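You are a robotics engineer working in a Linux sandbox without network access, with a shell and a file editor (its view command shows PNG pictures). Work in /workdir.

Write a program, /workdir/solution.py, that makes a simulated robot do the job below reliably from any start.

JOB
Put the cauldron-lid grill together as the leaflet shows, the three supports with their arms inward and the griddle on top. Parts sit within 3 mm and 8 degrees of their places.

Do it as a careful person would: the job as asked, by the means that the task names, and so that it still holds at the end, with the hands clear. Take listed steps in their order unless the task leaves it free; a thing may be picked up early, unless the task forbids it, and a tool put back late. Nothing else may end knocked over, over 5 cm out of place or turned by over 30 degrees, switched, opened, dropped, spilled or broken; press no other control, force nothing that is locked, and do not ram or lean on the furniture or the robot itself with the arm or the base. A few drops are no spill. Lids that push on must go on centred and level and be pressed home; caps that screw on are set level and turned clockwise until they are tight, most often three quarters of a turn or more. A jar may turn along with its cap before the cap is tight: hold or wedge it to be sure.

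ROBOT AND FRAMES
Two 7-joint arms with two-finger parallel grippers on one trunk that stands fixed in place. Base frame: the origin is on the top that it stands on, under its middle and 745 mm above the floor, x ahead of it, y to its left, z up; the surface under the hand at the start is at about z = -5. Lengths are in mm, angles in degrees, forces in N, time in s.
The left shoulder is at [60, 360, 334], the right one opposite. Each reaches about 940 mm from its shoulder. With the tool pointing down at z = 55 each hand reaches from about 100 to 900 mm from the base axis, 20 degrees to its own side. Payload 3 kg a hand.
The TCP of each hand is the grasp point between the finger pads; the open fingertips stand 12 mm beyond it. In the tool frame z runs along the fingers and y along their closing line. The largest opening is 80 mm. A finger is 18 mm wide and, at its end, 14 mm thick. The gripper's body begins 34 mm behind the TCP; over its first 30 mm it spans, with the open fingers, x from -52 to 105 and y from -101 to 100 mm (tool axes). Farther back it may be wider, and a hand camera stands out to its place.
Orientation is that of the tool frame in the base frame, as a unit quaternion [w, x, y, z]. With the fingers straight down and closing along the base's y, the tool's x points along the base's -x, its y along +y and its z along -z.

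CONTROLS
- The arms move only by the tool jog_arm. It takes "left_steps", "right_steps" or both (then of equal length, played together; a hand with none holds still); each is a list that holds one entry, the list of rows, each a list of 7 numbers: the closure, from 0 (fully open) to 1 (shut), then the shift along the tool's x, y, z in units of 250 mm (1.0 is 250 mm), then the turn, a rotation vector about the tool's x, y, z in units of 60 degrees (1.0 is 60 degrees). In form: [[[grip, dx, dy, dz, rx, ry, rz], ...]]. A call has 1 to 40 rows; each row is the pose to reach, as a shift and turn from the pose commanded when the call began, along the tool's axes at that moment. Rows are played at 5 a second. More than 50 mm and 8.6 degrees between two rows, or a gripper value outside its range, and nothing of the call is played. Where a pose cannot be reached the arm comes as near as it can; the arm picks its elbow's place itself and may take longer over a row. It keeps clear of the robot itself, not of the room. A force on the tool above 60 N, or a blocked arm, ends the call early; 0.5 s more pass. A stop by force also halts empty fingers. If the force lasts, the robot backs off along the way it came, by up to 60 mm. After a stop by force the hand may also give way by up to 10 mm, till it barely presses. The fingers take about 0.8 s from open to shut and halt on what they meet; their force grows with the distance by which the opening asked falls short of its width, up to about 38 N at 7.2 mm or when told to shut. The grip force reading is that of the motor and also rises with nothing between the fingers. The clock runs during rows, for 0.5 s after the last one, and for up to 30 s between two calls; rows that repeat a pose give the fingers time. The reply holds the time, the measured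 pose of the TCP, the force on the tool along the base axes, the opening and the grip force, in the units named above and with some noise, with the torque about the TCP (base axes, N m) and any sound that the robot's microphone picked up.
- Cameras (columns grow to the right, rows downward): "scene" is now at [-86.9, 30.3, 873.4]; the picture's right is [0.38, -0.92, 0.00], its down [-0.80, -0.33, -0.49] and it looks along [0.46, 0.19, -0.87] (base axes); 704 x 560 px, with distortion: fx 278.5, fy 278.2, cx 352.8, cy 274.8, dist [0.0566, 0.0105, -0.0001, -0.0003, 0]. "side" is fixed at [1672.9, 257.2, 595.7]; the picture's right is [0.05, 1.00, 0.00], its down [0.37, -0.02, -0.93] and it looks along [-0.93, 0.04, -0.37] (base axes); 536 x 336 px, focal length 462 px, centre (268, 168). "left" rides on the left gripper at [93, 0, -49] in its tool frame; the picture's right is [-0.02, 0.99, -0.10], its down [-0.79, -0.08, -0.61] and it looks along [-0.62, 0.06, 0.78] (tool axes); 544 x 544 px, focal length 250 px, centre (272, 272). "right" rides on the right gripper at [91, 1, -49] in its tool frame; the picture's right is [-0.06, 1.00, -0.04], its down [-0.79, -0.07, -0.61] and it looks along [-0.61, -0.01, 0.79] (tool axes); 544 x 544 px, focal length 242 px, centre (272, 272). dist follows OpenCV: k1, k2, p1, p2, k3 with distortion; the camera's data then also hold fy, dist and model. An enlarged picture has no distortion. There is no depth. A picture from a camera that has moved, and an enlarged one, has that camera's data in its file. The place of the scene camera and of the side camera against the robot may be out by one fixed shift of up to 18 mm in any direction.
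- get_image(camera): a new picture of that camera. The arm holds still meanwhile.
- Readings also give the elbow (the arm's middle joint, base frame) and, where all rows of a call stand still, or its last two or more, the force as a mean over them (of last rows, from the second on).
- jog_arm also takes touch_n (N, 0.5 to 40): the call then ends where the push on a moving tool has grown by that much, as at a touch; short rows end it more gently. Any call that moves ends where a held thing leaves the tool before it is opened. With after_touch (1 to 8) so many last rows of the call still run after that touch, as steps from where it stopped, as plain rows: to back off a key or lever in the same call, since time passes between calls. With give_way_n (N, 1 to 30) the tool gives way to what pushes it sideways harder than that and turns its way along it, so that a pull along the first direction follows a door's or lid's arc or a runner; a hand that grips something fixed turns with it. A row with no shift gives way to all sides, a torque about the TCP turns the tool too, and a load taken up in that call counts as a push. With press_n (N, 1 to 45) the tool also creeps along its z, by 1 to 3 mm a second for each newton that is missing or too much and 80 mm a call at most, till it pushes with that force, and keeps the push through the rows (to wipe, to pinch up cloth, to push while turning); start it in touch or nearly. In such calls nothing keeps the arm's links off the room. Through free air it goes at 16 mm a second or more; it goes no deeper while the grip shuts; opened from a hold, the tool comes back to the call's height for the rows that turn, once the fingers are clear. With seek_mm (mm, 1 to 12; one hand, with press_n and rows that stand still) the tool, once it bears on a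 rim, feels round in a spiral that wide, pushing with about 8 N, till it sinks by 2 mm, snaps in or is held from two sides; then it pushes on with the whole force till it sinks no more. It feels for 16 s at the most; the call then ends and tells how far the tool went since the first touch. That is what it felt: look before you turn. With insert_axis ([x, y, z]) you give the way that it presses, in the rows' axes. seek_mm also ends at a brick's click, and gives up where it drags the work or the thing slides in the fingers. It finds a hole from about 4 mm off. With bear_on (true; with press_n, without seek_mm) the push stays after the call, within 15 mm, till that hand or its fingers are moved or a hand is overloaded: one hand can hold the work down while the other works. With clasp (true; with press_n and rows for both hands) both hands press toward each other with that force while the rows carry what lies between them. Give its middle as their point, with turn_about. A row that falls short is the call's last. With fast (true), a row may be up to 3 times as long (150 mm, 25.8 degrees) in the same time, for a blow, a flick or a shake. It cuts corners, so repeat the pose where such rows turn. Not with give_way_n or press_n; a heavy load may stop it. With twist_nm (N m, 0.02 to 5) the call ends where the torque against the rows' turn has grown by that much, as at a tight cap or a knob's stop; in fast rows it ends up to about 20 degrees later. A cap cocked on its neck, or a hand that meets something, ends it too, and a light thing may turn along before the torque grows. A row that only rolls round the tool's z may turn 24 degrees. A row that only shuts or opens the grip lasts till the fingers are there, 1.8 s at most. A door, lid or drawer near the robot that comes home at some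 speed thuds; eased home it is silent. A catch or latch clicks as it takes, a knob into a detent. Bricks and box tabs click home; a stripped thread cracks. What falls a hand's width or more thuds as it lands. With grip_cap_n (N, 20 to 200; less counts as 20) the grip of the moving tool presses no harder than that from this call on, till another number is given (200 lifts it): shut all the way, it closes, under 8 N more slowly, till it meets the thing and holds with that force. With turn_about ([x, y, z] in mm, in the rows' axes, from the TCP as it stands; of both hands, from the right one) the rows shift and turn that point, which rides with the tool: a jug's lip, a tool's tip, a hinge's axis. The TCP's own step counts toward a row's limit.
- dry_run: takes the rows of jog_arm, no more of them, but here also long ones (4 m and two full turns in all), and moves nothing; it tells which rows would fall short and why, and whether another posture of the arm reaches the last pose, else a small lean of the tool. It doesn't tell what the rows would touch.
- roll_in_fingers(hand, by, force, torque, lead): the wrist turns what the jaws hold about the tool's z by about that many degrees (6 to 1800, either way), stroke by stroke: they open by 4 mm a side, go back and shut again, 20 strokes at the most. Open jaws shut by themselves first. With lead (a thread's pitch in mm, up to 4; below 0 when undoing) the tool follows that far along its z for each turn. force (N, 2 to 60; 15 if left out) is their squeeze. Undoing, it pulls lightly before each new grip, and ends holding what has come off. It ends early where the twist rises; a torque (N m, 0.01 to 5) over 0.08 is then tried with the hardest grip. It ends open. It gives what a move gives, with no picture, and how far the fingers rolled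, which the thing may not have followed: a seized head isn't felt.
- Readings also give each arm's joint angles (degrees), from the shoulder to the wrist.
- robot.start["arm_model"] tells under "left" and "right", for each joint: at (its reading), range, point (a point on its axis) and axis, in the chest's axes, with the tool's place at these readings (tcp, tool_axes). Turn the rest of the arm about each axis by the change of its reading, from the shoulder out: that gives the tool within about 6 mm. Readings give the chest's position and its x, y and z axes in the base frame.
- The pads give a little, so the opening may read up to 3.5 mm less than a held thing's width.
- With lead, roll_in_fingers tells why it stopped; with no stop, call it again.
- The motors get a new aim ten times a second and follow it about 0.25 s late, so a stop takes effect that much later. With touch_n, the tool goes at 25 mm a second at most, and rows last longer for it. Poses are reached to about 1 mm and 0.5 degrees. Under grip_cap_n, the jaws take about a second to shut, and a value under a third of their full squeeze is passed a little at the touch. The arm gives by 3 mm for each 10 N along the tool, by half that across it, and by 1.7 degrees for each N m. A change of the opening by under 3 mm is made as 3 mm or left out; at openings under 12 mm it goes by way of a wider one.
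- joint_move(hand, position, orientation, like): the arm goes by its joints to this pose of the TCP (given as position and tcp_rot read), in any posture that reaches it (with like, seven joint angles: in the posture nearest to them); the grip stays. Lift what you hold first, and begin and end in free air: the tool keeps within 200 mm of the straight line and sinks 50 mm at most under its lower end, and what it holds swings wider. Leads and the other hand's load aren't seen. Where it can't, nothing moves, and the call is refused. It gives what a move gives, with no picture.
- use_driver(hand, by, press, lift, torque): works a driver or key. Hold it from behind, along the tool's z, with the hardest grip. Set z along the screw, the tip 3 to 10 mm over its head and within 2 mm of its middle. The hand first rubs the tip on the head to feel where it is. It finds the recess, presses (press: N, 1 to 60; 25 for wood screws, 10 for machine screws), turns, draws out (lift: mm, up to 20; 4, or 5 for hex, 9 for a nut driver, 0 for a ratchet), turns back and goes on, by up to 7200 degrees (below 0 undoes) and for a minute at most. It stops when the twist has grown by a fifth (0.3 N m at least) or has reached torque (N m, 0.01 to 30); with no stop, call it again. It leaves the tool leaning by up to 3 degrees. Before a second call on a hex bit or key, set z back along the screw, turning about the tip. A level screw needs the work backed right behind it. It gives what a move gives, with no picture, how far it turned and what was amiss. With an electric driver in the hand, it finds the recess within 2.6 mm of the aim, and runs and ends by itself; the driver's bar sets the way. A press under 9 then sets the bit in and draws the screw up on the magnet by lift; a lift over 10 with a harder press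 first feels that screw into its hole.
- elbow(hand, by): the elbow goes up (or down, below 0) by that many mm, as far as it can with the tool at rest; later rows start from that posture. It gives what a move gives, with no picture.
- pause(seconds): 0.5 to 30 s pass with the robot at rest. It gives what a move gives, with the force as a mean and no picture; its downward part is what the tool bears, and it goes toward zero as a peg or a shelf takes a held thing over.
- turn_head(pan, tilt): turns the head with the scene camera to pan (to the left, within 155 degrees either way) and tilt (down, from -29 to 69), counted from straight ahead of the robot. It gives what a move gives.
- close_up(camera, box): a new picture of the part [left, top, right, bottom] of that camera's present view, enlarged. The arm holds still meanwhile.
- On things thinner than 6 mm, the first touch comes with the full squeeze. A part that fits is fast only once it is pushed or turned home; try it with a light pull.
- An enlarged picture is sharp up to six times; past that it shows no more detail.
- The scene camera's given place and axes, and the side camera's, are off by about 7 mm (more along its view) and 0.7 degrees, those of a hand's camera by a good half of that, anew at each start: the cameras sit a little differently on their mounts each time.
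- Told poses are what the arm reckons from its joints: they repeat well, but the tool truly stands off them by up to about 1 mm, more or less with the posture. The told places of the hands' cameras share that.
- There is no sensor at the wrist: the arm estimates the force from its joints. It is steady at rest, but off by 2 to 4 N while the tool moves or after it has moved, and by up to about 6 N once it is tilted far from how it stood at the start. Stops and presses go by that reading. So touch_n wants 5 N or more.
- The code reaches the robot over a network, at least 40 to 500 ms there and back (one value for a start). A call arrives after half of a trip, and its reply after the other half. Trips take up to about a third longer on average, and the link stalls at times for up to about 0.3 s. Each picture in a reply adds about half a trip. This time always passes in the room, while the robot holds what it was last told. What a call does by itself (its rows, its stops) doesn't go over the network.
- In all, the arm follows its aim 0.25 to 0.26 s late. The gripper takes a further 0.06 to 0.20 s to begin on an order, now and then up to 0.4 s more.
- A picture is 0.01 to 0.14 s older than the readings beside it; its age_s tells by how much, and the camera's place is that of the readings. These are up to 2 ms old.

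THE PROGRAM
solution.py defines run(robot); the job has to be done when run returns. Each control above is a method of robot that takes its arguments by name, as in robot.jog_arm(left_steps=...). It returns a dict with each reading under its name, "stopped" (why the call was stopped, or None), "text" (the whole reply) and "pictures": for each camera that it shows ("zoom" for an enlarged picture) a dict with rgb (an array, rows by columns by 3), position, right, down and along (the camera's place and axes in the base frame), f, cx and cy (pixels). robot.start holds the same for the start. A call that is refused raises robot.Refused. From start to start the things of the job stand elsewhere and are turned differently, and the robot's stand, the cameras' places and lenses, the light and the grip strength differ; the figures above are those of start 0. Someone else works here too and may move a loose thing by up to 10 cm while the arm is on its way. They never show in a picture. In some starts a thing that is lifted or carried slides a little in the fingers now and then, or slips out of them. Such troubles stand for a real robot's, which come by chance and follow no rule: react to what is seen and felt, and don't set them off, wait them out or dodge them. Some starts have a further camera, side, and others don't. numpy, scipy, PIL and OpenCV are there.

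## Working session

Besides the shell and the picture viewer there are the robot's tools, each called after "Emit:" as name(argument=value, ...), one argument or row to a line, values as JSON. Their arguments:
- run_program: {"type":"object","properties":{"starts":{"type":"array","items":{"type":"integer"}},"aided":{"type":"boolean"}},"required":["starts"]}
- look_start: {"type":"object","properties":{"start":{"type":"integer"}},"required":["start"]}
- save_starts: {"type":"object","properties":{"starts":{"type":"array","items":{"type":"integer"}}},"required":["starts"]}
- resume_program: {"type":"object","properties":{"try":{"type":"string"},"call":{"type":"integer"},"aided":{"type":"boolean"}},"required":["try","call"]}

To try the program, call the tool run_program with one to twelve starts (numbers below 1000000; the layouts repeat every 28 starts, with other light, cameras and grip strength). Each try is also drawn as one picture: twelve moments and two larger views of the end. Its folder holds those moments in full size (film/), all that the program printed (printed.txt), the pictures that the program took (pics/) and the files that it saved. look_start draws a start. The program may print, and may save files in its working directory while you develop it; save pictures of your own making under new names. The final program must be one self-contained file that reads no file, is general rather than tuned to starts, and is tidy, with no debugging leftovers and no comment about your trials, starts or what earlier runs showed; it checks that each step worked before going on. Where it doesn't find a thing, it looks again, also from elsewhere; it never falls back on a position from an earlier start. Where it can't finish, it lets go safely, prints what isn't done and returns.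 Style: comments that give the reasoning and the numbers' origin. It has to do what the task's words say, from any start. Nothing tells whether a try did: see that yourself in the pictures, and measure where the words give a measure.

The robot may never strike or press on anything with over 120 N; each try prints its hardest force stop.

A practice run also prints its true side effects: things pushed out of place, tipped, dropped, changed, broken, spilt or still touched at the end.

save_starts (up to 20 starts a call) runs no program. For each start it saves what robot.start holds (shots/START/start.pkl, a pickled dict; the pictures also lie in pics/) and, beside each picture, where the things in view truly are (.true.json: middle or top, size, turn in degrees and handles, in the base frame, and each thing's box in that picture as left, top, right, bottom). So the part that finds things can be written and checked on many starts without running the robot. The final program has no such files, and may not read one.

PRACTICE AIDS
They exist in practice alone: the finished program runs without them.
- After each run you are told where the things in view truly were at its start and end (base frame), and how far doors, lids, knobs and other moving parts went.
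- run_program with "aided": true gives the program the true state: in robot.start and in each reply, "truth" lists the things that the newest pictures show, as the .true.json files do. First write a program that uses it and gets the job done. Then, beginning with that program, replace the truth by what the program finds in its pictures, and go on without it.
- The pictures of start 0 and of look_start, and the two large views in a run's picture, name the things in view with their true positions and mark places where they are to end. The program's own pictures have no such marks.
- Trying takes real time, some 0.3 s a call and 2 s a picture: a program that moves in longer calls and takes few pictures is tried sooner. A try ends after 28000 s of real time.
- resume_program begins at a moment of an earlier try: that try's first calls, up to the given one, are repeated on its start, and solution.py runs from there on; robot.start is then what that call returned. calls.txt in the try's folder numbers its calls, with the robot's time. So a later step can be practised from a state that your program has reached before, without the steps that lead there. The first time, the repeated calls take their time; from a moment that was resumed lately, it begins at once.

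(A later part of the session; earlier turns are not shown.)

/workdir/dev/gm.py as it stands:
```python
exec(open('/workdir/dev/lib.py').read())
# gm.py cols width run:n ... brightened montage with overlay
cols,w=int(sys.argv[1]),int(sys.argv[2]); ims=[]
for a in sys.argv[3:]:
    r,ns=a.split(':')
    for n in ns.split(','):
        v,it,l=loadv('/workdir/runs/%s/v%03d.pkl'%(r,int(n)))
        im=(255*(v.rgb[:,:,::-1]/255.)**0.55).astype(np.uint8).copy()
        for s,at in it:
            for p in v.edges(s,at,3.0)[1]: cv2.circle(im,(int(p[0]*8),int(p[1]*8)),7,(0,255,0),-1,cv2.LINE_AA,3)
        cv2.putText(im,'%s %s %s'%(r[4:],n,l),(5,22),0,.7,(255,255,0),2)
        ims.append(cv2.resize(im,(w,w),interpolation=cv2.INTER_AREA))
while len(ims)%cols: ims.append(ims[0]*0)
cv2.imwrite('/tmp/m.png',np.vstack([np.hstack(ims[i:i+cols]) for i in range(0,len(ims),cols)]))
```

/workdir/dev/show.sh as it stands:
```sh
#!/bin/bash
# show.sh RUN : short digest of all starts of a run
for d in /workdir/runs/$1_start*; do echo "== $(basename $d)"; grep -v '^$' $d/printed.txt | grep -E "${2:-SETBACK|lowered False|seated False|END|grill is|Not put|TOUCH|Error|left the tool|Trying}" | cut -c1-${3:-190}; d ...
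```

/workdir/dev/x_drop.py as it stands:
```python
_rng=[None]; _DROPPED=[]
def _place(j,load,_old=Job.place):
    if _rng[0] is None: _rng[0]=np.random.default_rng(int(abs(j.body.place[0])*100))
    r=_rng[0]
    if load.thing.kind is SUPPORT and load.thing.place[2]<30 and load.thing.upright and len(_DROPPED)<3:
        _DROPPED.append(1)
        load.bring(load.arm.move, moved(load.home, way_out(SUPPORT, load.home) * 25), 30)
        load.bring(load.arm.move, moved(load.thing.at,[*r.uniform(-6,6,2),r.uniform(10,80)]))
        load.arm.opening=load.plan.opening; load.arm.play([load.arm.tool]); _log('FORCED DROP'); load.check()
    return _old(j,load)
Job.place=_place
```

Emit:
run_program(
  starts=[14,19,20,21,23,24,25,26],
  aided=true,
)

```text
start 14: the program ran to its end; ended at 902 s after 494 calls; force stops 0; side effects: grill support2 was dropped, not set down; picture: runs/022_start14/film.png
truly, at the start (base frame, mm): grill body middle [376.0, -204.0, 35.0], turned -38.0 degrees; drip pan middle [134.0, -110.0, 12.0], turned -114.0 degrees; burner head middle [415.0, -375.0, 22.0], turned -131.0 degrees; flame ring middle [579.0, -426.0, 7.0], turned 178.0 degrees; burner cap middle [607.0, -509.0, 7.0], turned -13.0 degrees; lid support middle [212.0, 59.0, 50.0], turned 52.0 degrees; lid support middle [256.0, 24.0, 50.0], turned 52.0 degrees; lid support middle [300.0, -10.0, 50.0], turned 52.0 degrees; cauldron lid griddle middle [680.0, -308.0, 27.0], turned -45.0 degrees; grill leaflet middle [741.0, -71.0, 115.0], turned -39.0 degrees; burner parts board middle [599.0, -345.0, -5.0], turned -36.0 degrees
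truly, at the end (base frame, mm): grill body middle [376.0, -204.0, 35.0], turned -38.0 degrees; drip pan middle [378.0, -200.0, 52.0], turned -92.0 degrees; burner head middle [379.0, -200.0, 83.0], turned -114.0 degrees; flame ring middle [379.0, -200.0, 95.0], turned -70.0 degrees; burner cap middle [379.0, -200.0, 108.0], turned 39.0 degrees; lid support middle [154.0, -2.0, 7.0], turned -41.0 degrees; lid support middle [424.0, -144.0, 90.0], turned 52.0 degrees; lid support middle [306.0, -70.0, 4.0], turned 94.0 degrees; cauldron lid griddle middle [680.0, -308.0, 27.0], turned -45.0 degrees

start 19: the program ran to its end; ended at 618 s after 359 calls; force stops 0; side effects: none; picture: runs/022_start19/film.png
truly, at the start (base frame, mm): grill body middle [489.0, 94.0, 35.0], turned 10.0 degrees; drip pan middle [277.0, -12.0, 12.0], turned 166.0 degrees; burner head middle [686.0, 57.0, 25.0], turned -119.0 degrees; flame ring middle [784.0, 77.0, 7.0], turned -91.0 degrees; burner cap middle [889.0, 125.0, 3.0], turned -169.0 degrees; lid support middle [159.0, 105.0, 50.0], turned 106.0 degrees; lid support middle [212.0, 120.0, 50.0], turned 106.0 degrees; lid support middle [266.0, 136.0, 50.0], turned 106.0 degrees; cauldron lid griddle middle [788.0, 289.0, 26.0], turned 143.0 degrees; grill leaflet middle [645.0, 447.0, 116.0], turned 14.0 degrees
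truly, at the end (base frame, mm):

start 20: the program ran to its end; ended at 1409 s after 837 calls; force stops 0; side effects: none; picture: runs/022_start20/film.png
truly, at the start (base frame, mm): grill body middle [424.0, 202.0, 40.0], turned 41.0 degrees; drip pan middle [281.0, -14.0, 17.0], turned 81.0 degrees; burner head middle [599.0, 214.0, 27.0], turned -158.0 degrees; flame ring middle [680.0, 270.0, 13.0], turned -168.0 degrees; burner cap middle [723.0, 384.0, 13.0], turned 112.0 degrees; lid support middle [109.0, 119.0, 55.0], turned 128.0 degrees; lid support middle [153.0, 153.0, 55.0], turned 128.0 degrees; lid support middle [197.0, 187.0, 55.0], turned 128.0 degrees; cauldron lid griddle middle [604.0, 439.0, 32.0], turned 132.0 degrees; grill leaflet middle [477.0, 609.0, 121.0], turned 35.0 degrees
truly, at the end (base frame, mm): grill body middle [424.0, 202.0, 40.0], turned 41.0 degrees; drip pan middle [421.0, 204.0, 58.0], turned 78.0 degrees; burner head middle [421.0, 205.0, 88.0], turned -148.0 degrees; flame ring middle [421.0, 204.0, 100.0], turned -176.0 degrees; burner cap middle [420.0, 205.0, 113.0], turned 78.0 degrees; lid support middle [494.0, 219.0, 96.0], turned 11.0 degrees; lid support middle [396.0, 135.0, 96.0], turned -108.0 degrees; lid support middle [372.0, 262.0, 96.0], turned 131.0 degrees; cauldron lid griddle middle [420.0, 205.0, 162.0], turned 98.0 degrees

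start 21: the program ran to its end; ended at 1097 s after 649 calls; force stops 0; side effects: none; picture: runs/022_start21/film.png
truly, at the start (base frame, mm): grill body middle [441.0, 159.0, 42.0], turned 35.0 degrees; drip pan middle [294.0, -23.0, 20.0], turned 92.0 degrees; burner head middle [606.0, 183.0, 34.0], turned -3.0 degrees; flame ring middle [653.0, 281.0, 16.0], turned 67.0 degrees; burner cap middle [788.0, 290.0, 16.0], turned -106.0 degrees; lid support middle [126.0, 56.0, 57.0], turned 129.0 degrees; lid support middle [168.0, 90.0, 57.0], turned 129.0 degrees; lid support middle [210.0, 124.0, 57.0], turned 129.0 degrees; cauldron lid griddle middle [617.0, 424.0, 35.0], turned -77.0 degrees; grill leaflet middle [457.0, 555.0, 129.0], turned 32.0 degrees; burner parts board middle [643.0, 327.0, 4.0], turned 36.0 degrees; grill parts board middle [224.0, 22.0, 12.0], turned 39.0 degrees
truly, at the end (base frame, mm): grill body middle [441.0, 159.0, 42.0], turned 35.0 degrees; drip pan middle [439.0, 161.0, 59.0], turned 129.0 degrees; burner head middle [439.0, 162.0, 89.0], turned -14.0 degrees; flame ring middle [439.0, 161.0, 100.0], turned 42.0 degrees; burner cap middle [439.0, 162.0, 113.0], turned -131.0 degrees; lid support middle [508.0, 169.0, 96.0], turned 5.0 degrees; lid support middle [192.0, 49.0, 15.0], turned 76.0 degrees; lid support middle [410.0, 98.0, 96.0], turned -115.0 degrees; cauldron lid griddle middle [617.0, 424.0, 35.0], turned -77.0 degrees

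start 23: the program ran to its end; ended at 969 s after 550 calls; force stops 0; side effects: none; picture: runs/022_start23/film.png
truly, at the start (base frame, mm): grill body middle [517.0, 84.0, 34.0], turned 19.0 degrees; drip pan middle [273.0, -33.0, 11.0], turned 82.0 degrees; burner head middle [784.0, 74.0, 26.0], turned -161.0 degrees; flame ring middle [670.0, 178.0, 8.0], turned -133.0 degrees; burner cap middle [721.0, 95.0, 8.0], turned -11.0 degrees; lid support middle [207.0, 141.0, 48.0], turned 91.0 degrees; lid support middle [261.0, 142.0, 48.0], turned 91.0 degrees; lid support middle [315.0, 143.0, 48.0], turned 91.0 degrees; cauldron lid griddle middle [831.0, 219.0, 27.0], turned 161.0 degrees; burner parts board middle [785.0, 152.0, -4.0], turned 16.0 degrees; grill leaflet middle [662.0, 450.0, 125.0], turned 14.0 degrees; grill parts board middle [262.0, 55.0, 4.0], turned 1.0 degrees
truly, at the end (base frame, mm): grill body middle [517.0, 84.0, 34.0], turned 19.0 degrees; drip pan middle [516.0, 87.0, 51.0], turned 118.0 degrees; burner head middle [516.0, 88.0, 80.0], turned -171.0 degrees; flame ring middle [517.0, 87.0, 92.0], turned -149.0 degrees; burner cap middle [516.0, 88.0, 105.0], turned -22.0 degrees; lid support middle [492.0, 156.0, 88.0], turned 109.0 degrees; lid support middle [255.0, 110.0, 14.0], turned 163.0 degrees; lid support middle [584.0, 74.0, 87.0], turned -11.0 degrees; cauldron lid griddle middle [831.0, 219.0, 27.0], turned 161.0 degrees

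start 24: the program ran to its end; ended at 974 s after 495 calls; force stops 0; side effects: grill support0 was dropped, not set down; picture: runs/022_start24/film.png
truly, at the start (base frame, mm): grill body middle [455.0, 56.0, 40.0], turned 6.0 degrees; drip pan middle [193.0, -11.0, 17.0], turned 27.0 degrees; burner head middle [651.0, 49.0, 30.0], turned 61.0 degrees; flame ring middle [723.0, 63.0, 11.0], turned 89.0 degrees; burner cap middle [796.0, 89.0, 11.0], turned 45.0 degrees; lid support middle [123.0, 126.0, 56.0], turned 101.0 degrees; lid support middle [180.0, 137.0, 56.0], turned 101.0 degrees; lid support middle [237.0, 148.0, 56.0], turned 101.0 degrees; cauldron lid griddle middle [691.0, 206.0, 31.0], turned 4.0 degrees; grill leaflet middle [588.0, 407.0, 121.0], turned 12.0 degrees; burner parts board middle [694.0, 153.0, -1.0], turned 18.0 degrees
truly, at the end (base frame, mm): grill body middle [455.0, 56.0, 40.0], turned 6.0 degrees; drip pan middle [455.0, 61.0, 59.0], turned 63.0 degrees; burner head middle [455.0, 61.0, 91.0], turned 51.0 degrees; flame ring middle [456.0, 61.0, 103.0], turned 79.0 degrees; burner cap middle [456.0, 60.0, 117.0], turned 36.0 degrees; lid support middle [127.0, 96.0, 20.0], turned 21.0 degrees; lid support middle [524.0, 30.0, 98.0], turned -24.0 degrees; lid support middle [287.0, 117.0, 11.0], turned 52.0 degrees; cauldron lid griddle middle [691.0, 206.0, 31.0], turned 4.0 degrees

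start 25: the program ran to its end; ended at 826 s after 477 calls; force stops 0; side effects: none; picture: runs/022_start25/film.png
truly, at the start (base frame, mm): grill body middle [367.0, 218.0, 40.0], turned 31.0 degrees; drip pan middle [211.0, 66.0, 18.0], turned -87.0 degrees; burner head middle [579.0, 245.0, 33.0], turned 56.0 degrees; flame ring middle [532.0, 308.0, 15.0], turned -178.0 degrees; burner cap middle [717.0, 315.0, 12.0], turned 148.0 degrees; lid support middle [47.0, 145.0, 54.0], turned 127.0 degrees; lid support middle [89.0, 177.0, 54.0], turned 127.0 degrees; lid support middle [132.0, 209.0, 54.0], turned 127.0 degrees; cauldron lid griddle middle [572.0, 470.0, 34.0], turned -19.0 degrees; grill leaflet middle [401.0, 619.0, 130.0], turned 34.0 degrees; burner parts board middle [576.0, 384.0, 3.0], turned 41.0 degrees
truly, at the end (base frame, mm): grill body middle [367.0, 218.0, 40.0], turned 31.0 degrees; drip pan middle [366.0, 222.0, 57.0], turned -101.0 degrees; burner head middle [365.0, 221.0, 86.0], turned 57.0 degrees; flame ring middle [365.0, 221.0, 97.0], turned -160.0 degrees; burner cap middle [365.0, 221.0, 110.0], turned -17.0 degrees; lid support middle [47.0, 145.0, 54.0], turned 127.0 degrees; lid support middle [102.0, 130.0, 13.0], turned -160.0 degrees; lid support middle [137.0, 164.0, 20.0], turned 177.0 degrees; cauldron lid griddle middle [572.0, 470.0, 34.0], turned -19.0 degrees

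start 26: the program ran to its end; ended at 238 s after 121 calls; force stops 0; side effects: none; picture: runs/022_start26/film.png
truly, at the start (base frame, mm): grill body middle [321.0, -301.0, 43.0], turned -36.0 degrees; drip pan middle [128.0, -107.0, 20.0], turned 25.0 degrees; burner head middle [503.0, -319.0, 35.0], turned -162.0 degrees; flame ring middle [640.0, -483.0, 16.0], turned 64.0 degrees; burner cap middle [577.0, -441.0, 17.0], turned -169.0 degrees; lid support middle [198.0, 68.0, 58.0], turned 52.0 degrees; lid support middle [241.0, 34.0, 58.0], turned 52.0 degrees; lid support middle [284.0, 0.0, 58.0], turned 52.0 degrees; cauldron lid griddle middle [696.0, -294.0, 36.0], turned -132.0 degrees; grill leaflet middle [765.0, -115.0, 128.0], turned -38.0 degrees; burner parts board middle [625.0, -359.0, 5.0], turned -38.0 degrees
truly, at the end (base frame, mm): grill body middle [321.0, -301.0, 43.0], turned -36.0 degrees; drip pan middle [128.0, -107.0, 20.0], turned 25.0 degrees; burner head middle [503.0, -319.0, 35.0], turned -162.0 degrees; flame ring middle [640.0, -483.0, 16.0], turned 64.0 degrees; burner cap middle [577.0, -441.0, 17.0], turned -169.0 degrees; lid support middle [198.0, 68.0, 58.0], turned 52.0 degrees; lid support middle [241.0, 34.0, 58.0], turned 52.0 degrees; lid support middle [284.0, 0.0, 58.0], turned 52.0 degrees; cauldron lid griddle middle [696.0, -294.0, 36.0], turned -132.0 degrees
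```

```bash
cd /workdir; dev/show.sh 022 "SETBACK|lowered False|seated False|END|grill is|Not put|TOUCH|Error|FORCED|plan lid" 150
```

```text
== 022_start14
[ 629]  plan lid support right cost 34.1 width 12.2 pitch -0 yaw 53 seat [ 0.   89.66  0.  ] [ 0.  0. 90.]
[ 646] FORCED DROP
[ 646] SETBACK the lid support is not in the fingers
[ 760]  plan lid support left cost 46.8 width 12.2 pitch -42 yaw -123 seat [ 0.   89.66  0.  ] [ 0.  0. 90.]
[ 841]  plan lid support left cost 34.6 width 12.2 pitch -0 yaw -129 seat [ 77.65 -44.83   0.  ] [ -0.   0. -30.]
[ 858] FORCED DROP
[ 858] SETBACK the lid support is not in the fingers
[ 939] SETBACK neither hand can take the lid support as it lies
[ 962]  plan lid support left cost 38.5 width 12.2 pitch 20 yaw -129 seat [-77.65 -44.83   0.  ] [   0.   -0. -150.]
[ 978] FORCED DROP
[ 978] SETBACK the lid support is not in the fingers
[1057] SETBACK neither hand can take the lid support as it lies
[1092] SETBACK neither hand can take the lid support as it lies
[1115] SETBACK neither hand can take the lid support as it lies
Not put on: lid support, lid support, griddle.
[1124] END cpu 231
== 022_start19
[ 571]     l n9 ->[889.5 124.7  11.4] err [0.4 0.  1.3] rot 0.4 gap 76.0 F [-1.  2.  2.] T stopped in row 9 (left hand): TOUCH 
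[ 593] SETBACK the seat of the burner cap is not where it was
[ 642]     l n9 ->[889.6 124.7  11.3] err [-0.   0.5  1.6] rot 0.1 gap 76.0 F [-2.  2.  0.] T stopped in row 9 (left hand): TOUCH 
[ 664] SETBACK the seat of the burner cap is not where it was
[ 675] SETBACK the left hand did not arrive (stopped in row 4 (left hand): the held thing left the tool; the commanded pose is now the measured one)
[ 675] SETBACK the burner cap is not in the fingers
[ 712] SETBACK neither hand can take the burner cap as it lies
[ 725] SETBACK neither hand can take the burner cap as it lies
[ 737] SETBACK neither hand can take the burner cap as it lies
[ 752] SETBACK neither hand can take the burner cap as it lies
Not put on: burner cap, lid support, lid support, lid support, griddle.
[ 759] END cpu 104
== 022_start20
[ 509] SETBACK the flame ring has moved
[ 560] SETBACK the left hand did not arrive (stopped in row 5 (left hand): the held thing left the tool; the commanded pose is now the measured one)
[ 560] SETBACK the flame ring is not in the fingers
[ 562]     l n10 ->[663.8 316.   -4.8] err [ 0.1  0.1 36.3] rot 0.2 gap 0.0 F [ 4. -0.  0.] T stopped in row 5 (left hand): TOUCH 
[ 738]  plan lid support right cost 36.1 width 12.2 pitch -0 yaw 127 seat [ 0.   89.25  0.  ] [ 0.  0. 90.]
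[ 755] FORCED DROP
[ 755] SETBACK the lid support is not in the fingers
[ 846]  plan lid support right cost 50.2 width 12.2 pitch -42 yaw -53 seat [ 0.   89.25  0.  ] [  0.  -0. 180.]
[ 902]     r n6 ->[360.4 271.8 115.9] err [-0.2 -0.5  0.7] rot 0.0 gap 12.2 F [ 3. -3.  0.] T stopped in row 6 (right hand): TOUCH 
[ 920]  seated False [-0.2  1.7  0.6] tilt 4.3 yaw 90
[ 920] SETBACK the lid support doesn't sit right
[ 939]  seated False [0.1 1.4 0.1] tilt 4.3 yaw 90
[ 941]  plan lid support right cost 7.0 width 12.2 pitch -0 yaw 41 seat [-77.29 -44.63   0.  ] [  -0.    0. -150.]
[1024]  plan lid support right cost 35.4 width 12.2 pitch -10 yaw 127 seat [ 0.   89.25  0.  ] [-0.  0. 90.]
[1040] FORCED DROP
[1040] SETBACK the lid support is not in the fingers
[1147] SETBACK neither hand can take the lid support as it lies
[1164]  plan lid support right cost 8.8 width 12.2 pitch -0 yaw 128 seat [ 0.   89.25  0.  ] [ 0.  0. 90.]
[1181] FORCED DROP
[1181] SETBACK the lid support is not in the fingers
[1267]  plan lid support left cost 88.1 width 14.8 pitch -55 yaw -32 seat [ 77.29 -44.63   0.  ] [   0.    0. -120.]
[1331]  seated False [-0.3  1.6 -0.1] tilt 0.2 yaw -90
[1331] SETBACK the lid support doesn't sit right
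[1345]  seated False [0.1 1.4 0.3] tilt 0.3 yaw -90
[1347]  plan lid support left cost 8.7 width 12.2 pitch -0 yaw -79 seat [ 77.29 -44.63   0.  ] [  0.   0. -30.]
[1432]  plan lid support left cost 224.8 width 14.8 pitch 75 yaw 141 seat [ 0.   89.25  0.  ] [  0.  -0. -90.]
[1484]     l n6 ->[369.3 279.5  91.8] err [ 0.1 -0.2  1. ] rot 0.2 gap 14.6 F [-2.  1. -2.] T stopped in row 6 (left hand): TOUCH 
[1502]  seated False [ 0.1 -0.7  0.7] tilt 0.1 yaw -179
[1502] SETBACK the lid support doesn't sit right
[1525]  seated False [ 0.  -0.7 -0.1] tilt 0.5 yaw -179
[1528]  plan lid support right cost 29.7 width 12.2 pitch 20 yaw 132 seat [ 0.   89.25  0.  ] [-0. -0. 90.]
The grill is together.
[1703] END cpu 260
== 022_start21
[ 400] SETBACK the left hand did not arrive (stopped in row 4 (left hand): the held thing left the tool; the commanded pose is now the measured one)
[ 400] SETBACK the burner head is not in the fingers
[ 624]  plan lid support right cost 19.4 width 11.8 pitch -0 yaw 130 seat [ 0.   86.76  0.  ] [ 0.  0. 90.]
[ 641] FORCED DROP
[ 641] SETBACK the lid support is not in the fingers
[ 715] SETBACK neither hand can take the lid support as it lies
[ 737]  plan lid support right cost 34.7 width 11.8 pitch -0 yaw 130 seat [ 0.   86.76  0.  ] [ 0.  0. 90.]
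[ 752] FORCED DROP
[ 752] SETBACK the lid support is not in the fingers
[ 854]  plan lid support left cost 103.1 width 14.4 pitch -55 yaw -128 seat [ 75.13 -43.38   0.  ] [   0.    0. -120.]
[ 917]  seated False [-0.3 -1.2  0.8] tilt 3.8 yaw -90
[ 917] SETBACK the lid support doesn't sit right
[ 938]  seated False [ 0.3 -1.5  1.1] tilt 4.0 yaw -90
[ 940]  plan lid support left cost 6.2 width 11.8 pitch -0 yaw -84 seat [-75.13 -43.38   0.  ] [   0.   -0. -150.]
[1031]  plan lid support right cost 81.9 width 43.4 pitch -0 yaw -140 seat [ 0.   86.76  0.  ] [ 0.  0. 90.]
[1048] FORCED DROP
[1048] SETBACK the lid support is not in the fingers
[1134]  plan lid support left cost 42.9 width 11.8 pitch -28 yaw -52 seat [ 75.13 -43.38   0.  ] [  0.  -0. -30.]
[1234] SETBACK neither hand can take the lid support as it lies
[1252] SETBACK neither hand can take the lid support as it lies
[1266] SETBACK neither hand can take the lid support as it lies
[1281] SETBACK neither hand can take the lid support as it lies
[1296] SETBACK neither hand can take the lid support as it lies
[1310] SETBACK neither hand can take the lid support as it lies
Not put on: lid support, griddle.
[1318] END cpu 236
== 022_start23
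[ 629]  plan lid support right cost 20.9 width 11.8 pitch -0 yaw 91 seat [ 0.   86.45  0.  ] [ 0.  0. 90.]
[ 645] FORCED DROP
[ 645] SETBACK the lid support is not in the fingers
[ 664]  plan lid support right cost 29.3 width 11.8 pitch 10 yaw 91 seat [ 0.   86.45 -0.  ] [-0. -0. 90.]
[ 682] FORCED DROP
[ 682] SETBACK the lid support is not in the fingers
[ 802] SETBACK neither hand can take the lid support as it lies
[ 819]  plan lid support right cost 28.4 width 11.8 pitch -10 yaw 92 seat [ 0.   86.45  0.  ] [-0.  0. 90.]
[ 837] FORCED DROP
[ 837] SETBACK the lid support is not in the fingers
[ 976]  plan lid support left cost 49.2 width 11.8 pitch -42 yaw -89 seat [ 74.87 -43.22   0.  ] [ -0.  -0. -30.]
[1072]  plan lid support right cost 8.5 width 11.8 pitch -0 yaw 91 seat [ 0.   86.45  0.  ] [ 0.  0. 90.]
[1157] SETBACK neither hand can take the lid support as it lies
[1171] SETBACK neither hand can take the lid support as it lies
[1185] SETBACK neither hand can take the lid support as it lies
[1199] SETBACK neither hand can take the lid support as it lies
[1213] SETBACK neither hand can take the lid support as it lies
[1227] SETBACK neither hand can take the lid support as it lies
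Not put on: lid support, griddle.
[1236] END cpu 250
== 022_start24
[ 528]     l n8 ->[454.4  60.2 108.5] err [0.3 0.3 0.5] rot 0.6 gap 54.1 F [-1.  1. -3.] T stopped in row 8 (left hand): TOUCH 
[ 641]  plan lid support right cost 23.6 width 12.6 pitch -0 yaw 102 seat [ 0.   92.72  0.  ] [ 0.  0. 90.]
[ 658] FORCED DROP
[ 658] SETBACK the lid support is not in the fingers
[ 679]  plan lid support right cost 24.1 width 12.6 pitch -0 yaw 101 seat [ 0.   92.72  0.  ] [ 0.  0. 90.]
[ 698] FORCED DROP
[ 698] SETBACK the lid support is not in the fingers
[ 800]  plan lid support right cost 50.0 width 12.6 pitch -35 yaw -77 seat [ 80.29 -46.36   0.  ] [ -0.  -0. -30.]
[ 903]  plan lid support right cost 48.4 width 12.6 pitch -10 yaw 101 seat [ 0.   92.72  0.  ] [-0.  0. 90.]
[ 922] FORCED DROP
[ 922] SETBACK the lid support is not in the fingers
[ 998] SETBACK neither hand can take the lid support as it lies
[1098] SETBACK neither hand can take the lid support as it lies
[1121] SETBACK neither hand can take the lid support as it lies
[1144] SETBACK neither hand can take the lid support as it lies
[1167] SETBACK neither hand can take the lid support as it lies
Not put on: lid support, lid support, griddle.
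[1176] END cpu 230
== 022_start25
[ 408] SETBACK the burner head has moved
[ 542] SETBACK the left hand did not arrive (stopped in row 5 (left hand): the held thing left the tool; the commanded pose is now the measured one)
[ 542] SETBACK the flame ring is not in the fingers
[ 544]     l n11 ->[531.6 308.6  -2.8] err [ 0.  -0.2 37.9] rot 0.0 gap 0.0 F [ 4. -2.  0.] T stopped in row 5 (left hand): TOUCH 
[ 587] SETBACK the right hand did not arrive (stopped in row 4 (right hand): the held thing left the tool; the commanded pose is now the measured one)
[ 587] SETBACK the flame ring is not in the fingers
[ 591]     r n24 ->[532.2 308.1  -2.8] err [ 0.4  0.3 37.4] rot 0.1 gap 0.0 F [-0.  1.  2.] T stopped in row 19 (right hand): TOUCH 
[ 779]  plan lid support right cost 36.0 width 11.7 pitch -0 yaw 128 seat [ 0.   85.57  0.  ] [ 0.  0. 90.]
[ 785] SETBACK the right hand did not arrive (it fell short)
[ 810] SETBACK neither hand can take the lid support as it lies
[ 828] SETBACK neither hand can take the lid support as it lies
[ 847]  plan lid support right cost 75.0 width 11.7 pitch -20 yaw 128 seat [ 74.1  -42.78   0.  ] [  0.   0. -30.]
[ 862] FORCED DROP
[ 862] SETBACK the lid support is not in the fingers
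[ 881]  plan lid support right cost 49.0 width 11.7 pitch -10 yaw 128 seat [ 0.   85.57  0.  ] [-0.  0. 90.]
[ 898] FORCED DROP
[ 898] SETBACK the lid support is not in the fingers
[ 970] SETBACK neither hand can take the lid support as it lies
Not put on: lid support, lid support, lid support, griddle.
[ 980] END cpu 153
== 022_start26
[  59] SETBACK the left hand did not arrive (it fell short)
[ 102] SETBACK the left hand did not arrive (it fell short)
[ 166] SETBACK the left hand did not arrive (it fell short)
[ 232] SETBACK the left hand did not arrive (it fell short)
[ 292] SETBACK the left hand did not arrive (it fell short)
[ 333] SETBACK the left hand did not arrive (it fell short)
Not put on: drip pan, burner head, flame ring, burner cap, lid support, lid support, lid support, griddle.
[ 340] END cpu 60
```

```bash
cd /workdir && grep -v '^$' runs/022_start19/printed.txt | awk '/STEP burner cap/{f=1} f' | grep -v travel | cut -c1-170 | sed -n '1,42p;70,100p'
```

```text
[ 541] STEP burner cap
[ 547]     l n6 ->[841.6 195.  119.9] err [-0.6 -0.2  0.1] rot 0.2 gap 80.0 F [-2.  1. -2.]   
[ 550]     l n6 ->[841.5 194.6 350. ] err [-0.9  0.5  0.2] rot 0.2 gap 80.0 F [-2.  1. -1.]   
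[ 553]     l n6 ->[805.3  87.8 119.9] err [0.4 0.  0.9] rot 0.1 gap 80.0 F [-2.  0. -0.]   
[ 554]   find burner cap [31, 32] [0.79, 0.5] 0.65 [885.2 127.1  -3.6] tilt 10; off [-3.  3. -1.]
[ 556]   polished 0.65 -> 1.28 [887.9 124.4  -3. ] tilt 12 off [ 0. -0. -1.]
[ 558]  plan burner cap left cost 57.4 width 57.6 pitch 42 yaw 177 seat [ 0.   -0.   59.71] [-0. -0. 15.]
[ 559]     l n6 ->[805.9  88.7 350. ] err [-0.9 -1.5 -0.1] rot 0.2 gap 80.0 F [-2.  2.  1.]   
[ 564]     l n5 ->[889.1 125.3 161.9] err [-1.2  0.4 -0.9] rot 0.2 gap 80.0 F [-1.  2.  0.]   
[ 567]     l n4 ->[889.1 125.3  71.9] err [-0.4  0.2  0.8] rot 0.2 gap 76.0 F [-2.  3.  2.] T  
[ 567]   fit pick [33] found 0.97 [ 0.39 -0.56 -0.56] [-0. -0.  0.] like 1.43
[ 568]     l n1 ->[889.5 124.7  56.4] err [ 0.1 -0.2 -0.4] rot 0.3 gap 76.0 F [-2.  3.  1.] T  
[ 571]     l n9 ->[889.5 124.7  11.4] err [0.4 0.  1.3] rot 0.4 gap 76.0 F [-1.  2.  2.] T stopped in row 9 (left hand): TOUCH 
[ 572]     l n2 ->[889.9 124.7  22.2] err [-0.1 -0.2 -0.4] rot 0.5 gap 76.0 F [-1.  2.  1.]   
[ 573]     l n2 ->[889.9 124.7  14.2] err [-0.1  0.7  0.4] rot 0.0 gap 76.0 F [-2.  3.  0.] T  
[ 574]     l n1 ->[889.8 125.4  14.6] err [ 0.  -0.2  0.1] rot 0.0 gap 56.3 F [-2.  3.  1.]   
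[ 576]     l n5 ->[889.8 125.2  39.7] err [0.5 0.1 0. ] rot 0.0 gap 56.3 F [-2.  2. -0.]   
[ 578]     l n5 ->[890.3 125.3 156. ] err [-0.2 -0.8 -1. ] rot 0.1 gap 56.3 F [-2.  2. -1.]   
[ 579]     l n2 ->[890.3 125.3 156. ] err [0.1 0.1 0.8] rot 0.0 gap 56.3 F [-3.  3. -0.]   
[ 580]   held burner cap 34 first 0.99 best 0.99 [-0.11 -0.14 -0.11] [ 0.    0.01 -0.01]
[ 581]     l n1 ->[890.3 125.1 162.3] err [0.1 0.4 0.1] rot 0.1 gap 56.3 F [-2.  2. -1.]   
[ 585]     l n16 ->[487.   96.  156.1] err [-0.1  0.5  0.2] rot 0.5 gap 56.3 F [-2.  1. -0.]   
[ 586]   held burner cap 35 first 0.97 best 0.97 [ 0.   -0.04 -0.07] [-0.03  0.23 -0.03]
[ 587]   fit sight_body [36] found 0.75 [0.99 0.04 0.33] [-0.06 -0.01 -0.08] 
[ 588]     l n1 ->[487.1  96.4 155.9] err [0.1 0.1 0.5] rot 0.1 gap 56.3 F [-2.  1.  0.]   
[ 589]     l n2 ->[488.1  96.1 150.4] err [-0.9  0.3  0.2] rot 0.5 gap 56.3 F [-2.  2.  0.]   
[ 591]     l n2 ->[488.1  96.1 176.2] err [ 0.4  0.6 -0.4] rot 0.4 gap 56.3 F [-0.  1. -1.] T  
[ 592]   held burner cap 37 first 0.98 best 0.98 [ 0.02 -0.01  0.06] [-0.02 -0.26 -0.02]
[ 593]   fit aim [38] found 0.00 [0. 0. 0.] [-0. -0. -0.] 
[ 593] SETBACK the seat of the burner cap is not where it was
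[ 593]     l n1 ->[488.4  96.2 175.4] err [0.1 0.4 0.3] rot 0.1 gap 56.3 F [-0.  1. -1.]   
[ 598]     l n16 ->[889.9 125.  162.5] err [ 0.4 -1.6 -1.7] rot 0.3 gap 56.3 F [-2.  2.  0.]   
[ 602]     l n4 ->[889.9 125.   71.7] err [ 0.2 -0.5  0.3] rot 0.3 gap 56.3 F [-3.  2.  0.] T  
[ 603]   held burner cap 39 first 0.99 best 0.99 [-0.02  0.01  0.03] [-0.03  0.05 -0.02]
[ 606]     l n9 ->[889.9 125.   29.8] err [0.4 0.5 0.1] rot 0.4 gap 56.3 F [-2.  1.  0.] T  
[ 607]     l n1 ->[889.9 125.   25.8] err [ 0.2  0.2 -0.3] rot 0.4 gap 56.3 F [-1.  2. -1.] T  
[ 607]     l n1 ->[889.9 125.   23.8] err [-0.6 -0.3  0.6] rot 0.2 gap 56.3 F [-2.  3.  0.] T  
[ 609]     l n5 ->[889.9 125.   17.8] err [ 0.2  0.  -0.4] rot 0.3 gap 56.3 F [-2.  3.  0.] T  
[ 610]     l n2 ->[889.9 125.   14.2] err [0.2 0.1 0.5] rot 0.6 gap 56.3 F [-1.  2.  1.] T  
[ 610]   lowered True [ 0.3 -0.   0. ]
[ 611]     l n1 ->[890.1 125.1  14.7] err [ 0.   0.2 -1. ] rot 0.0 gap 76.3 F [-2.  2.  0.]   
[ 612]     l n4 ->[867.6 130.3  52.4] err [ 0.7 -0.2  1.4] rot 0.1 gap 76.3 F [-2.  3.  1.]   
[ 660]     l n2 ->[486.3  95.6 152.4] err [-0.4  0.2  0.6] rot 0.3 gap 56.0 F [-2.  2.  0.]   
[ 662]     l n2 ->[486.3  95.6 177.9] err [ 0.5 -0.1 -0.2] rot 0.3 gap 56.0 F [-2.  2. -1.] T  
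[ 663]   held burner cap 46 first 0.84 best 0.84 [-0.04 -0.06 -0.03] [-0.21  0.25 -0.2 ]
[ 664]   fit aim [47] found 0.00 [0. 0. 0.] [-0. -0. -0.] 
[ 664] SETBACK the seat of the burner cap is not where it was
[ 665]     l n1 ->[487.1  95.3 177.3] err [-0.3  0.3  0.3] rot 0.1 gap 56.0 F [-2.  2. -1.]   
[ 670]     l n16 ->[888.7 125.  164.1] err [0.2 0.6 0.7] rot 0.3 gap 56.0 F [-2.  4. -1.]   
[ 675]     l n4 ->[888.7 125.   73.4] err [-0.4  0.4  0.4] rot 0.3 gap 0.0 F [-1.  2.  2.] T stopped in row 4 (left hand): the held thing left the tool 
[ 675] SETBACK the left hand did not arrive (stopped in row 4 (left hand): the held thing left the tool; the commanded pose is now the measured one)
[ 675] SETBACK the burner cap is not in the fingers
Trying again: the burner cap is not in the fingers.
[ 675]     l n1 ->[888.3 125.4  73.8] err [ 0.   0.1 -0.1] rot 0.2 gap 18.0 F [-1.  2.  2.]   
[ 677]     l n7 ->[888.3 125.5 350. ] err [-1.3  0.7 -0.1] rot 0.1 gap 18.0 F [-2.  2. -0.]   
[ 677] STEP burner cap
[ 679]     l n1 ->[887.  126.2 349.9] err [ 0.2 -0.1 -0.2] rot 0.1 gap 80.0 F [-3.  2. -1.]   
[ 683]     l n5 ->[853.8 196.1 174.4] err [0.2 1.  0.2] rot 0.1 gap 80.0 F [-2.  1.  0.]   
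[ 685]     l n5 ->[815.2 205.  350. ] err [-0.4 -0.5  0.1] rot 0.1 gap 80.0 F [-2.  2. -2.]   
[ 688]     l n5 ->[817.5  88.8 174.4] err [-0.8  0.2  0. ] rot 0.2 gap 80.0 F [-2.  1. -0.]   
[ 689]   find burner cap [48, 49] [0.04, 0.13] 0.08 [889.9 125.7  55.2] tilt 9; off 
[ 689]   find burner cap [50, 51] [] off 
[ 691]     l n5 ->[778.8 102.9 350. ] err [-0.3  0.1  0.2] rot 0.2 gap 80.0 F [-1.  2. -0.]   
[ 693]     l n5 ->[817.5  88.8 174.4] err [0.4 0.7 0.3] rot 0.2 gap 80.0 F [-1. -0. -0.]   
[ 696]     l n5 ->[780.3 103.3 350. ] err [-0.3 -0.   0.8] rot 0.2 gap 80.0 F [-2.  2.  0.]   
[ 699]     l n5 ->[853.8 196.1 174.4] err [-0.6 -0.4  0.5] rot 0.2 gap 80.0 F [-2.  2.  0.]   
[ 700]   find burner cap [52, 53] [0.33, 1.05] 0.69 [963.  165.3  -3.3] tilt 8; 0.08 [891.4 125.1  55.6] tilt 9; off 
[ 701]   polished 0.69 -> 1.05 [968.3 161.4  -7.1] tilt 1 off 
[ 703]     l n5 ->[814.6 204.  350. ] err [0.4 0.4 0.4] rot 0.4 gap 80.0 F [-2.  2. -0.]   
[ 705]     l n5 ->[835.4 244.1 177.9] err [-0.1 -0.3 -0.4] rot 0.2 gap 80.0 F [-2.  1.  1.]   
[ 707]     l n5 ->[835.7 244.1 350. ] err [0.  0.  0.3] rot 0.2 gap 80.0 F [-2.  2. -1.]   
[ 710]     l n5 ->[830.3  87.6 177.9] err [-0.4  0.5 -0.3] rot 0.1 gap 80.0 F [-1.  1. -1.]   
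[ 711]   find burner cap [54, 55] [0.99, 1.12] 1.05 [968.2 161.9  -6.7] tilt 0; off 
```

```bash
cd /workdir && python3 dev/gm.py 3 420 022_start19:36,37,38; grep -v '^$' runs/022_start25/printed.txt | awk '/STEP lid support/{f=1} f' | grep -v "350\. \]" | cut -c1-170 | sed -n '1,42p'; grep -v '^$' runs/022_start26/printed.txt | head -20 | cut -c1-150
```

```text
[ 750] STEP lid support
[ 754]     l n3 ->[411.9 291.  450. ] err [-0.3  0.3 -0.5] rot 0.1 gap 80.0 F [1. 0. 0.]   
[ 765]     r n4 ->[ 80.5 134.9 201.2] err [-0.4  0.8 -0.1] rot 0.4 gap 79.8 F [-0. -1.  0.]   
[ 765]     travel right [ 82.   2.   6. 137.   0.  40. -62.]
[ 770]     r n3 ->[195.6 157.2 244.5] err [0.1 1.1 0.2] rot 0.3 gap 79.8 F [ 1. -0.  1.]   
[ 770]     travel right [  78.    6.   -5.  124.   15.   55. -117.]
[ 774]   find lid support [58, 59] [1.14, 1.1] 1.12 [ 37.4 157.3   7.8] tilt 3; 0.30 [ 18.5 171.5  10.9] tilt 4; off [ 0. -1.  1.]
[ 779]  plan lid support right cost 36.0 width 11.7 pitch -0 yaw 128 seat [ 0.   85.57  0.  ] [ 0.  0. 90.]
[ 784]     r n4 ->[ 39.2 154.4 226.4] err [ 0.  -0.3 41.1] rot 0.1 gap 79.8 F [ 0. -0.  2.]   
[ 784]     travel right [132.  -3. -40. 132.  -1.  48. -35.]
[ 784]     r n6 ->[ 40.7 151.8 136.3] err [ -1.5   2.2 131.2] rot 0.1 gap 29.8 F [ 0. -0.  2.] T  
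[ 785]     r n6 ->[ 40.7 151.8 136.3] err [ -1.5   2.2 131.2] rot 0.1 gap 29.8 F [ 0. -0.  2.] T  
[ 785] SETBACK the right hand did not arrive (it fell short)
Trying again: the right hand did not arrive (it fell short).
[ 786] STEP lid support
[ 793]     r n1 ->[ 39.4 153.8 349.7] err [-0.3  0.   0.5] rot 0.0 gap 80.0 F [0. 0. 1.]   
[ 796]     r n5 ->[131.8 136.6 180.3] err [ 0.6 -0.3  0.3] rot 0.2 gap 80.0 F [ 0. -0.  1.]   
[ 796]     travel right [ 78.   3.   4. 145.   5.  20. -12.]
[ 802]     r n5 ->[204.2 222.  180.3] err [ -1.6  -1.4 169.9] rot 2.0 gap 80.0 F [ 1. -1.  0.]   
[ 802]     travel right [  75.   10.   -2.  103.   12.   71. -109.]
[ 805]   find lid support [60, 61] [1.02, 1.22] 1.12 [121.8 221.4   7.8] tilt 3; 0.28 [113.8 197.6   7.8] tilt 6; 0.24 [120.7 246.    5.3] tilt 2; off [-0. -1.  1.]
[ 809]    dry run fails right [124.85 213.86  74.11] [-149.66   74.56   30.71]
[ 810] SETBACK neither hand can take the lid support as it lies
Trying again: neither hand can take the lid support as it lies.
[ 810] STEP lid support
[ 815]    dry run fails right [205.19 222.34 180.79] [-179.01    0.     18.82]
[ 816]    dry run fails right [197.88 182.02 180.79] [-170.     45.55   17.87]
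[ 818]     r n5 ->[171.4 150.8 180.8] err [ 0.1 -0.7 -0.6] rot 0.2 gap 80.0 F [ 0. -0.  1.]   
[ 818]     travel right [ 74.   6.   3. 138.  17.  27. -58.]
[ 823]     r n3 ->[257.7 299.2 245.1] err [-0.   0.5  0.7] rot 0.2 gap 80.0 F [ 1. -0.  2.]   
[ 823]     travel right [  69.   35.    3.   79.    6.   75. -140.]
[ 825]   find lid support [62, 63] [1.04, 1.06] 1.05 [122.3 221.3   8. ] tilt 3; 0.43 [136.9 227.2   5.2] tilt 5; 0.41 [105.9 247.8  10.7] tilt 5; 0.27 [102.9 207.    5.3
[ 828]    dry run fails right [125.12 213.57  74.28] [-149.54   74.46   30.44]
[ 828] SETBACK neither hand can take the lid support as it lies
Trying again: neither hand can take the lid support as it lies.
[ 830] STEP lid support
[ 833]    dry run fails right [205.52 222.07 180.96] [-179.01    0.     18.82]
[ 836]     r n5 ->[198.2 181.8 181. ] err [-0.3 -1.2 -0.8] rot 0.2 gap 80.0 F [ 1. -1.  1.]   
[ 836]     travel right [ 71.  13.   2. 127.  18.  39. -90.]
[ 841]     r n2 ->[ 82.1 125.5 283.9] err [-0.7 -0.4  0.5] rot 0.2 gap 80.0 F [ 0. -0.  2.]   
[ 841]     travel right [ 81.  -7.   6. 134.   1.  53.  27.]
[ 844]   find lid support [64, 65] [1.12, 1.18] 1.15 [121.7 222.1   8. ] tilt 3; 0.31 [ 93.6 204.9   7.9] tilt 3; 0.29 [101.1 237.5   6.6] tilt 5; off [-0. -0.  1.]
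[   1]     l n2 ->[568.4 -26.6 350. ] err [-0.2  0.6  1.3] rot 0.0 gap 80.0 F [ 1. -1.  0.]   
[   1] STEP drip pan
[   2]     l n3 ->[568.2 -26.  450. ] err [-0.1 -0.5 -1.2] rot 0.2 gap 80.0 F [-1. -1. -1.]   
[   7]     r n3 ->[ 417.  -480.3  450. ] err [ 0.2 -0.1  0. ] rot 0.0 gap 80.0 F [ 0.  0. -1.]   
[  43]     l n1 ->[ 293.  -240.7  347.6] err [0.  0.7 0.2] rot 0.0 gap 80.0 F [ 0. -1.  1.]   
[  43]     travel left [66. 16.  3. 95. -1. 69.  1.]
[  51]     l n8 ->[ 312.5 -303.1  184.1] err [-0.2  0.2  0.1] rot 0.2 gap 80.0 F [-0. -0.  1.]   
[  59]     l n21 ->[ 273.6 -305.8  266.6] err [  9.7   0.3 -20.3] rot 22.7 gap 80.0 F [-1. -0.  1.]   
[  59] SETBACK the left hand did not arrive (it fell short)
Trying again: the left hand did not arrive (it fell short).
[  60]     l n3 ->[ 283.3 -305.5  350. ] err [-0.4  0.   0.3] rot 0.0 gap 80.0 F [-1. -0. -1.]   
[  60] STEP drip pan
[  61]     l n3 ->[ 282.9 -305.5  450. ] err [-0.5  0.6 -0.6] rot 0.0 gap 80.0 F [-0. -1. -1.]   
[  88]     l n1 ->[ 292.9 -240.6  347.6] err [ 0.8  0.6 -0.1] rot 0.4 gap 80.0 F [-1. -1. -1.]   
[  88]     travel left [66. 16.  2. 95. -0. 69.  1.]
[  94]     l n8 ->[ 312.1 -303.2  184.1] err [-0.1  0.3 -0. ] rot 0.3 gap 80.0 F [-0. -1.  0.]   
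[ 102]     l n21 ->[ 273.6 -306.2  266.7] err [  9.8   0.1 -19.2] rot 21.3 gap 80.0 F [-2. -1.  0.]   
[ 102] SETBACK the left hand did not arrive (it fell short)
Trying again: the left hand did not arrive (it fell short).
[ 103]     l n3 ->[ 283.4 -306.1  350. ] err [0.4 0.5 0.1] rot 0.2 gap 80.0 F [-2. -1.  0.]   
```

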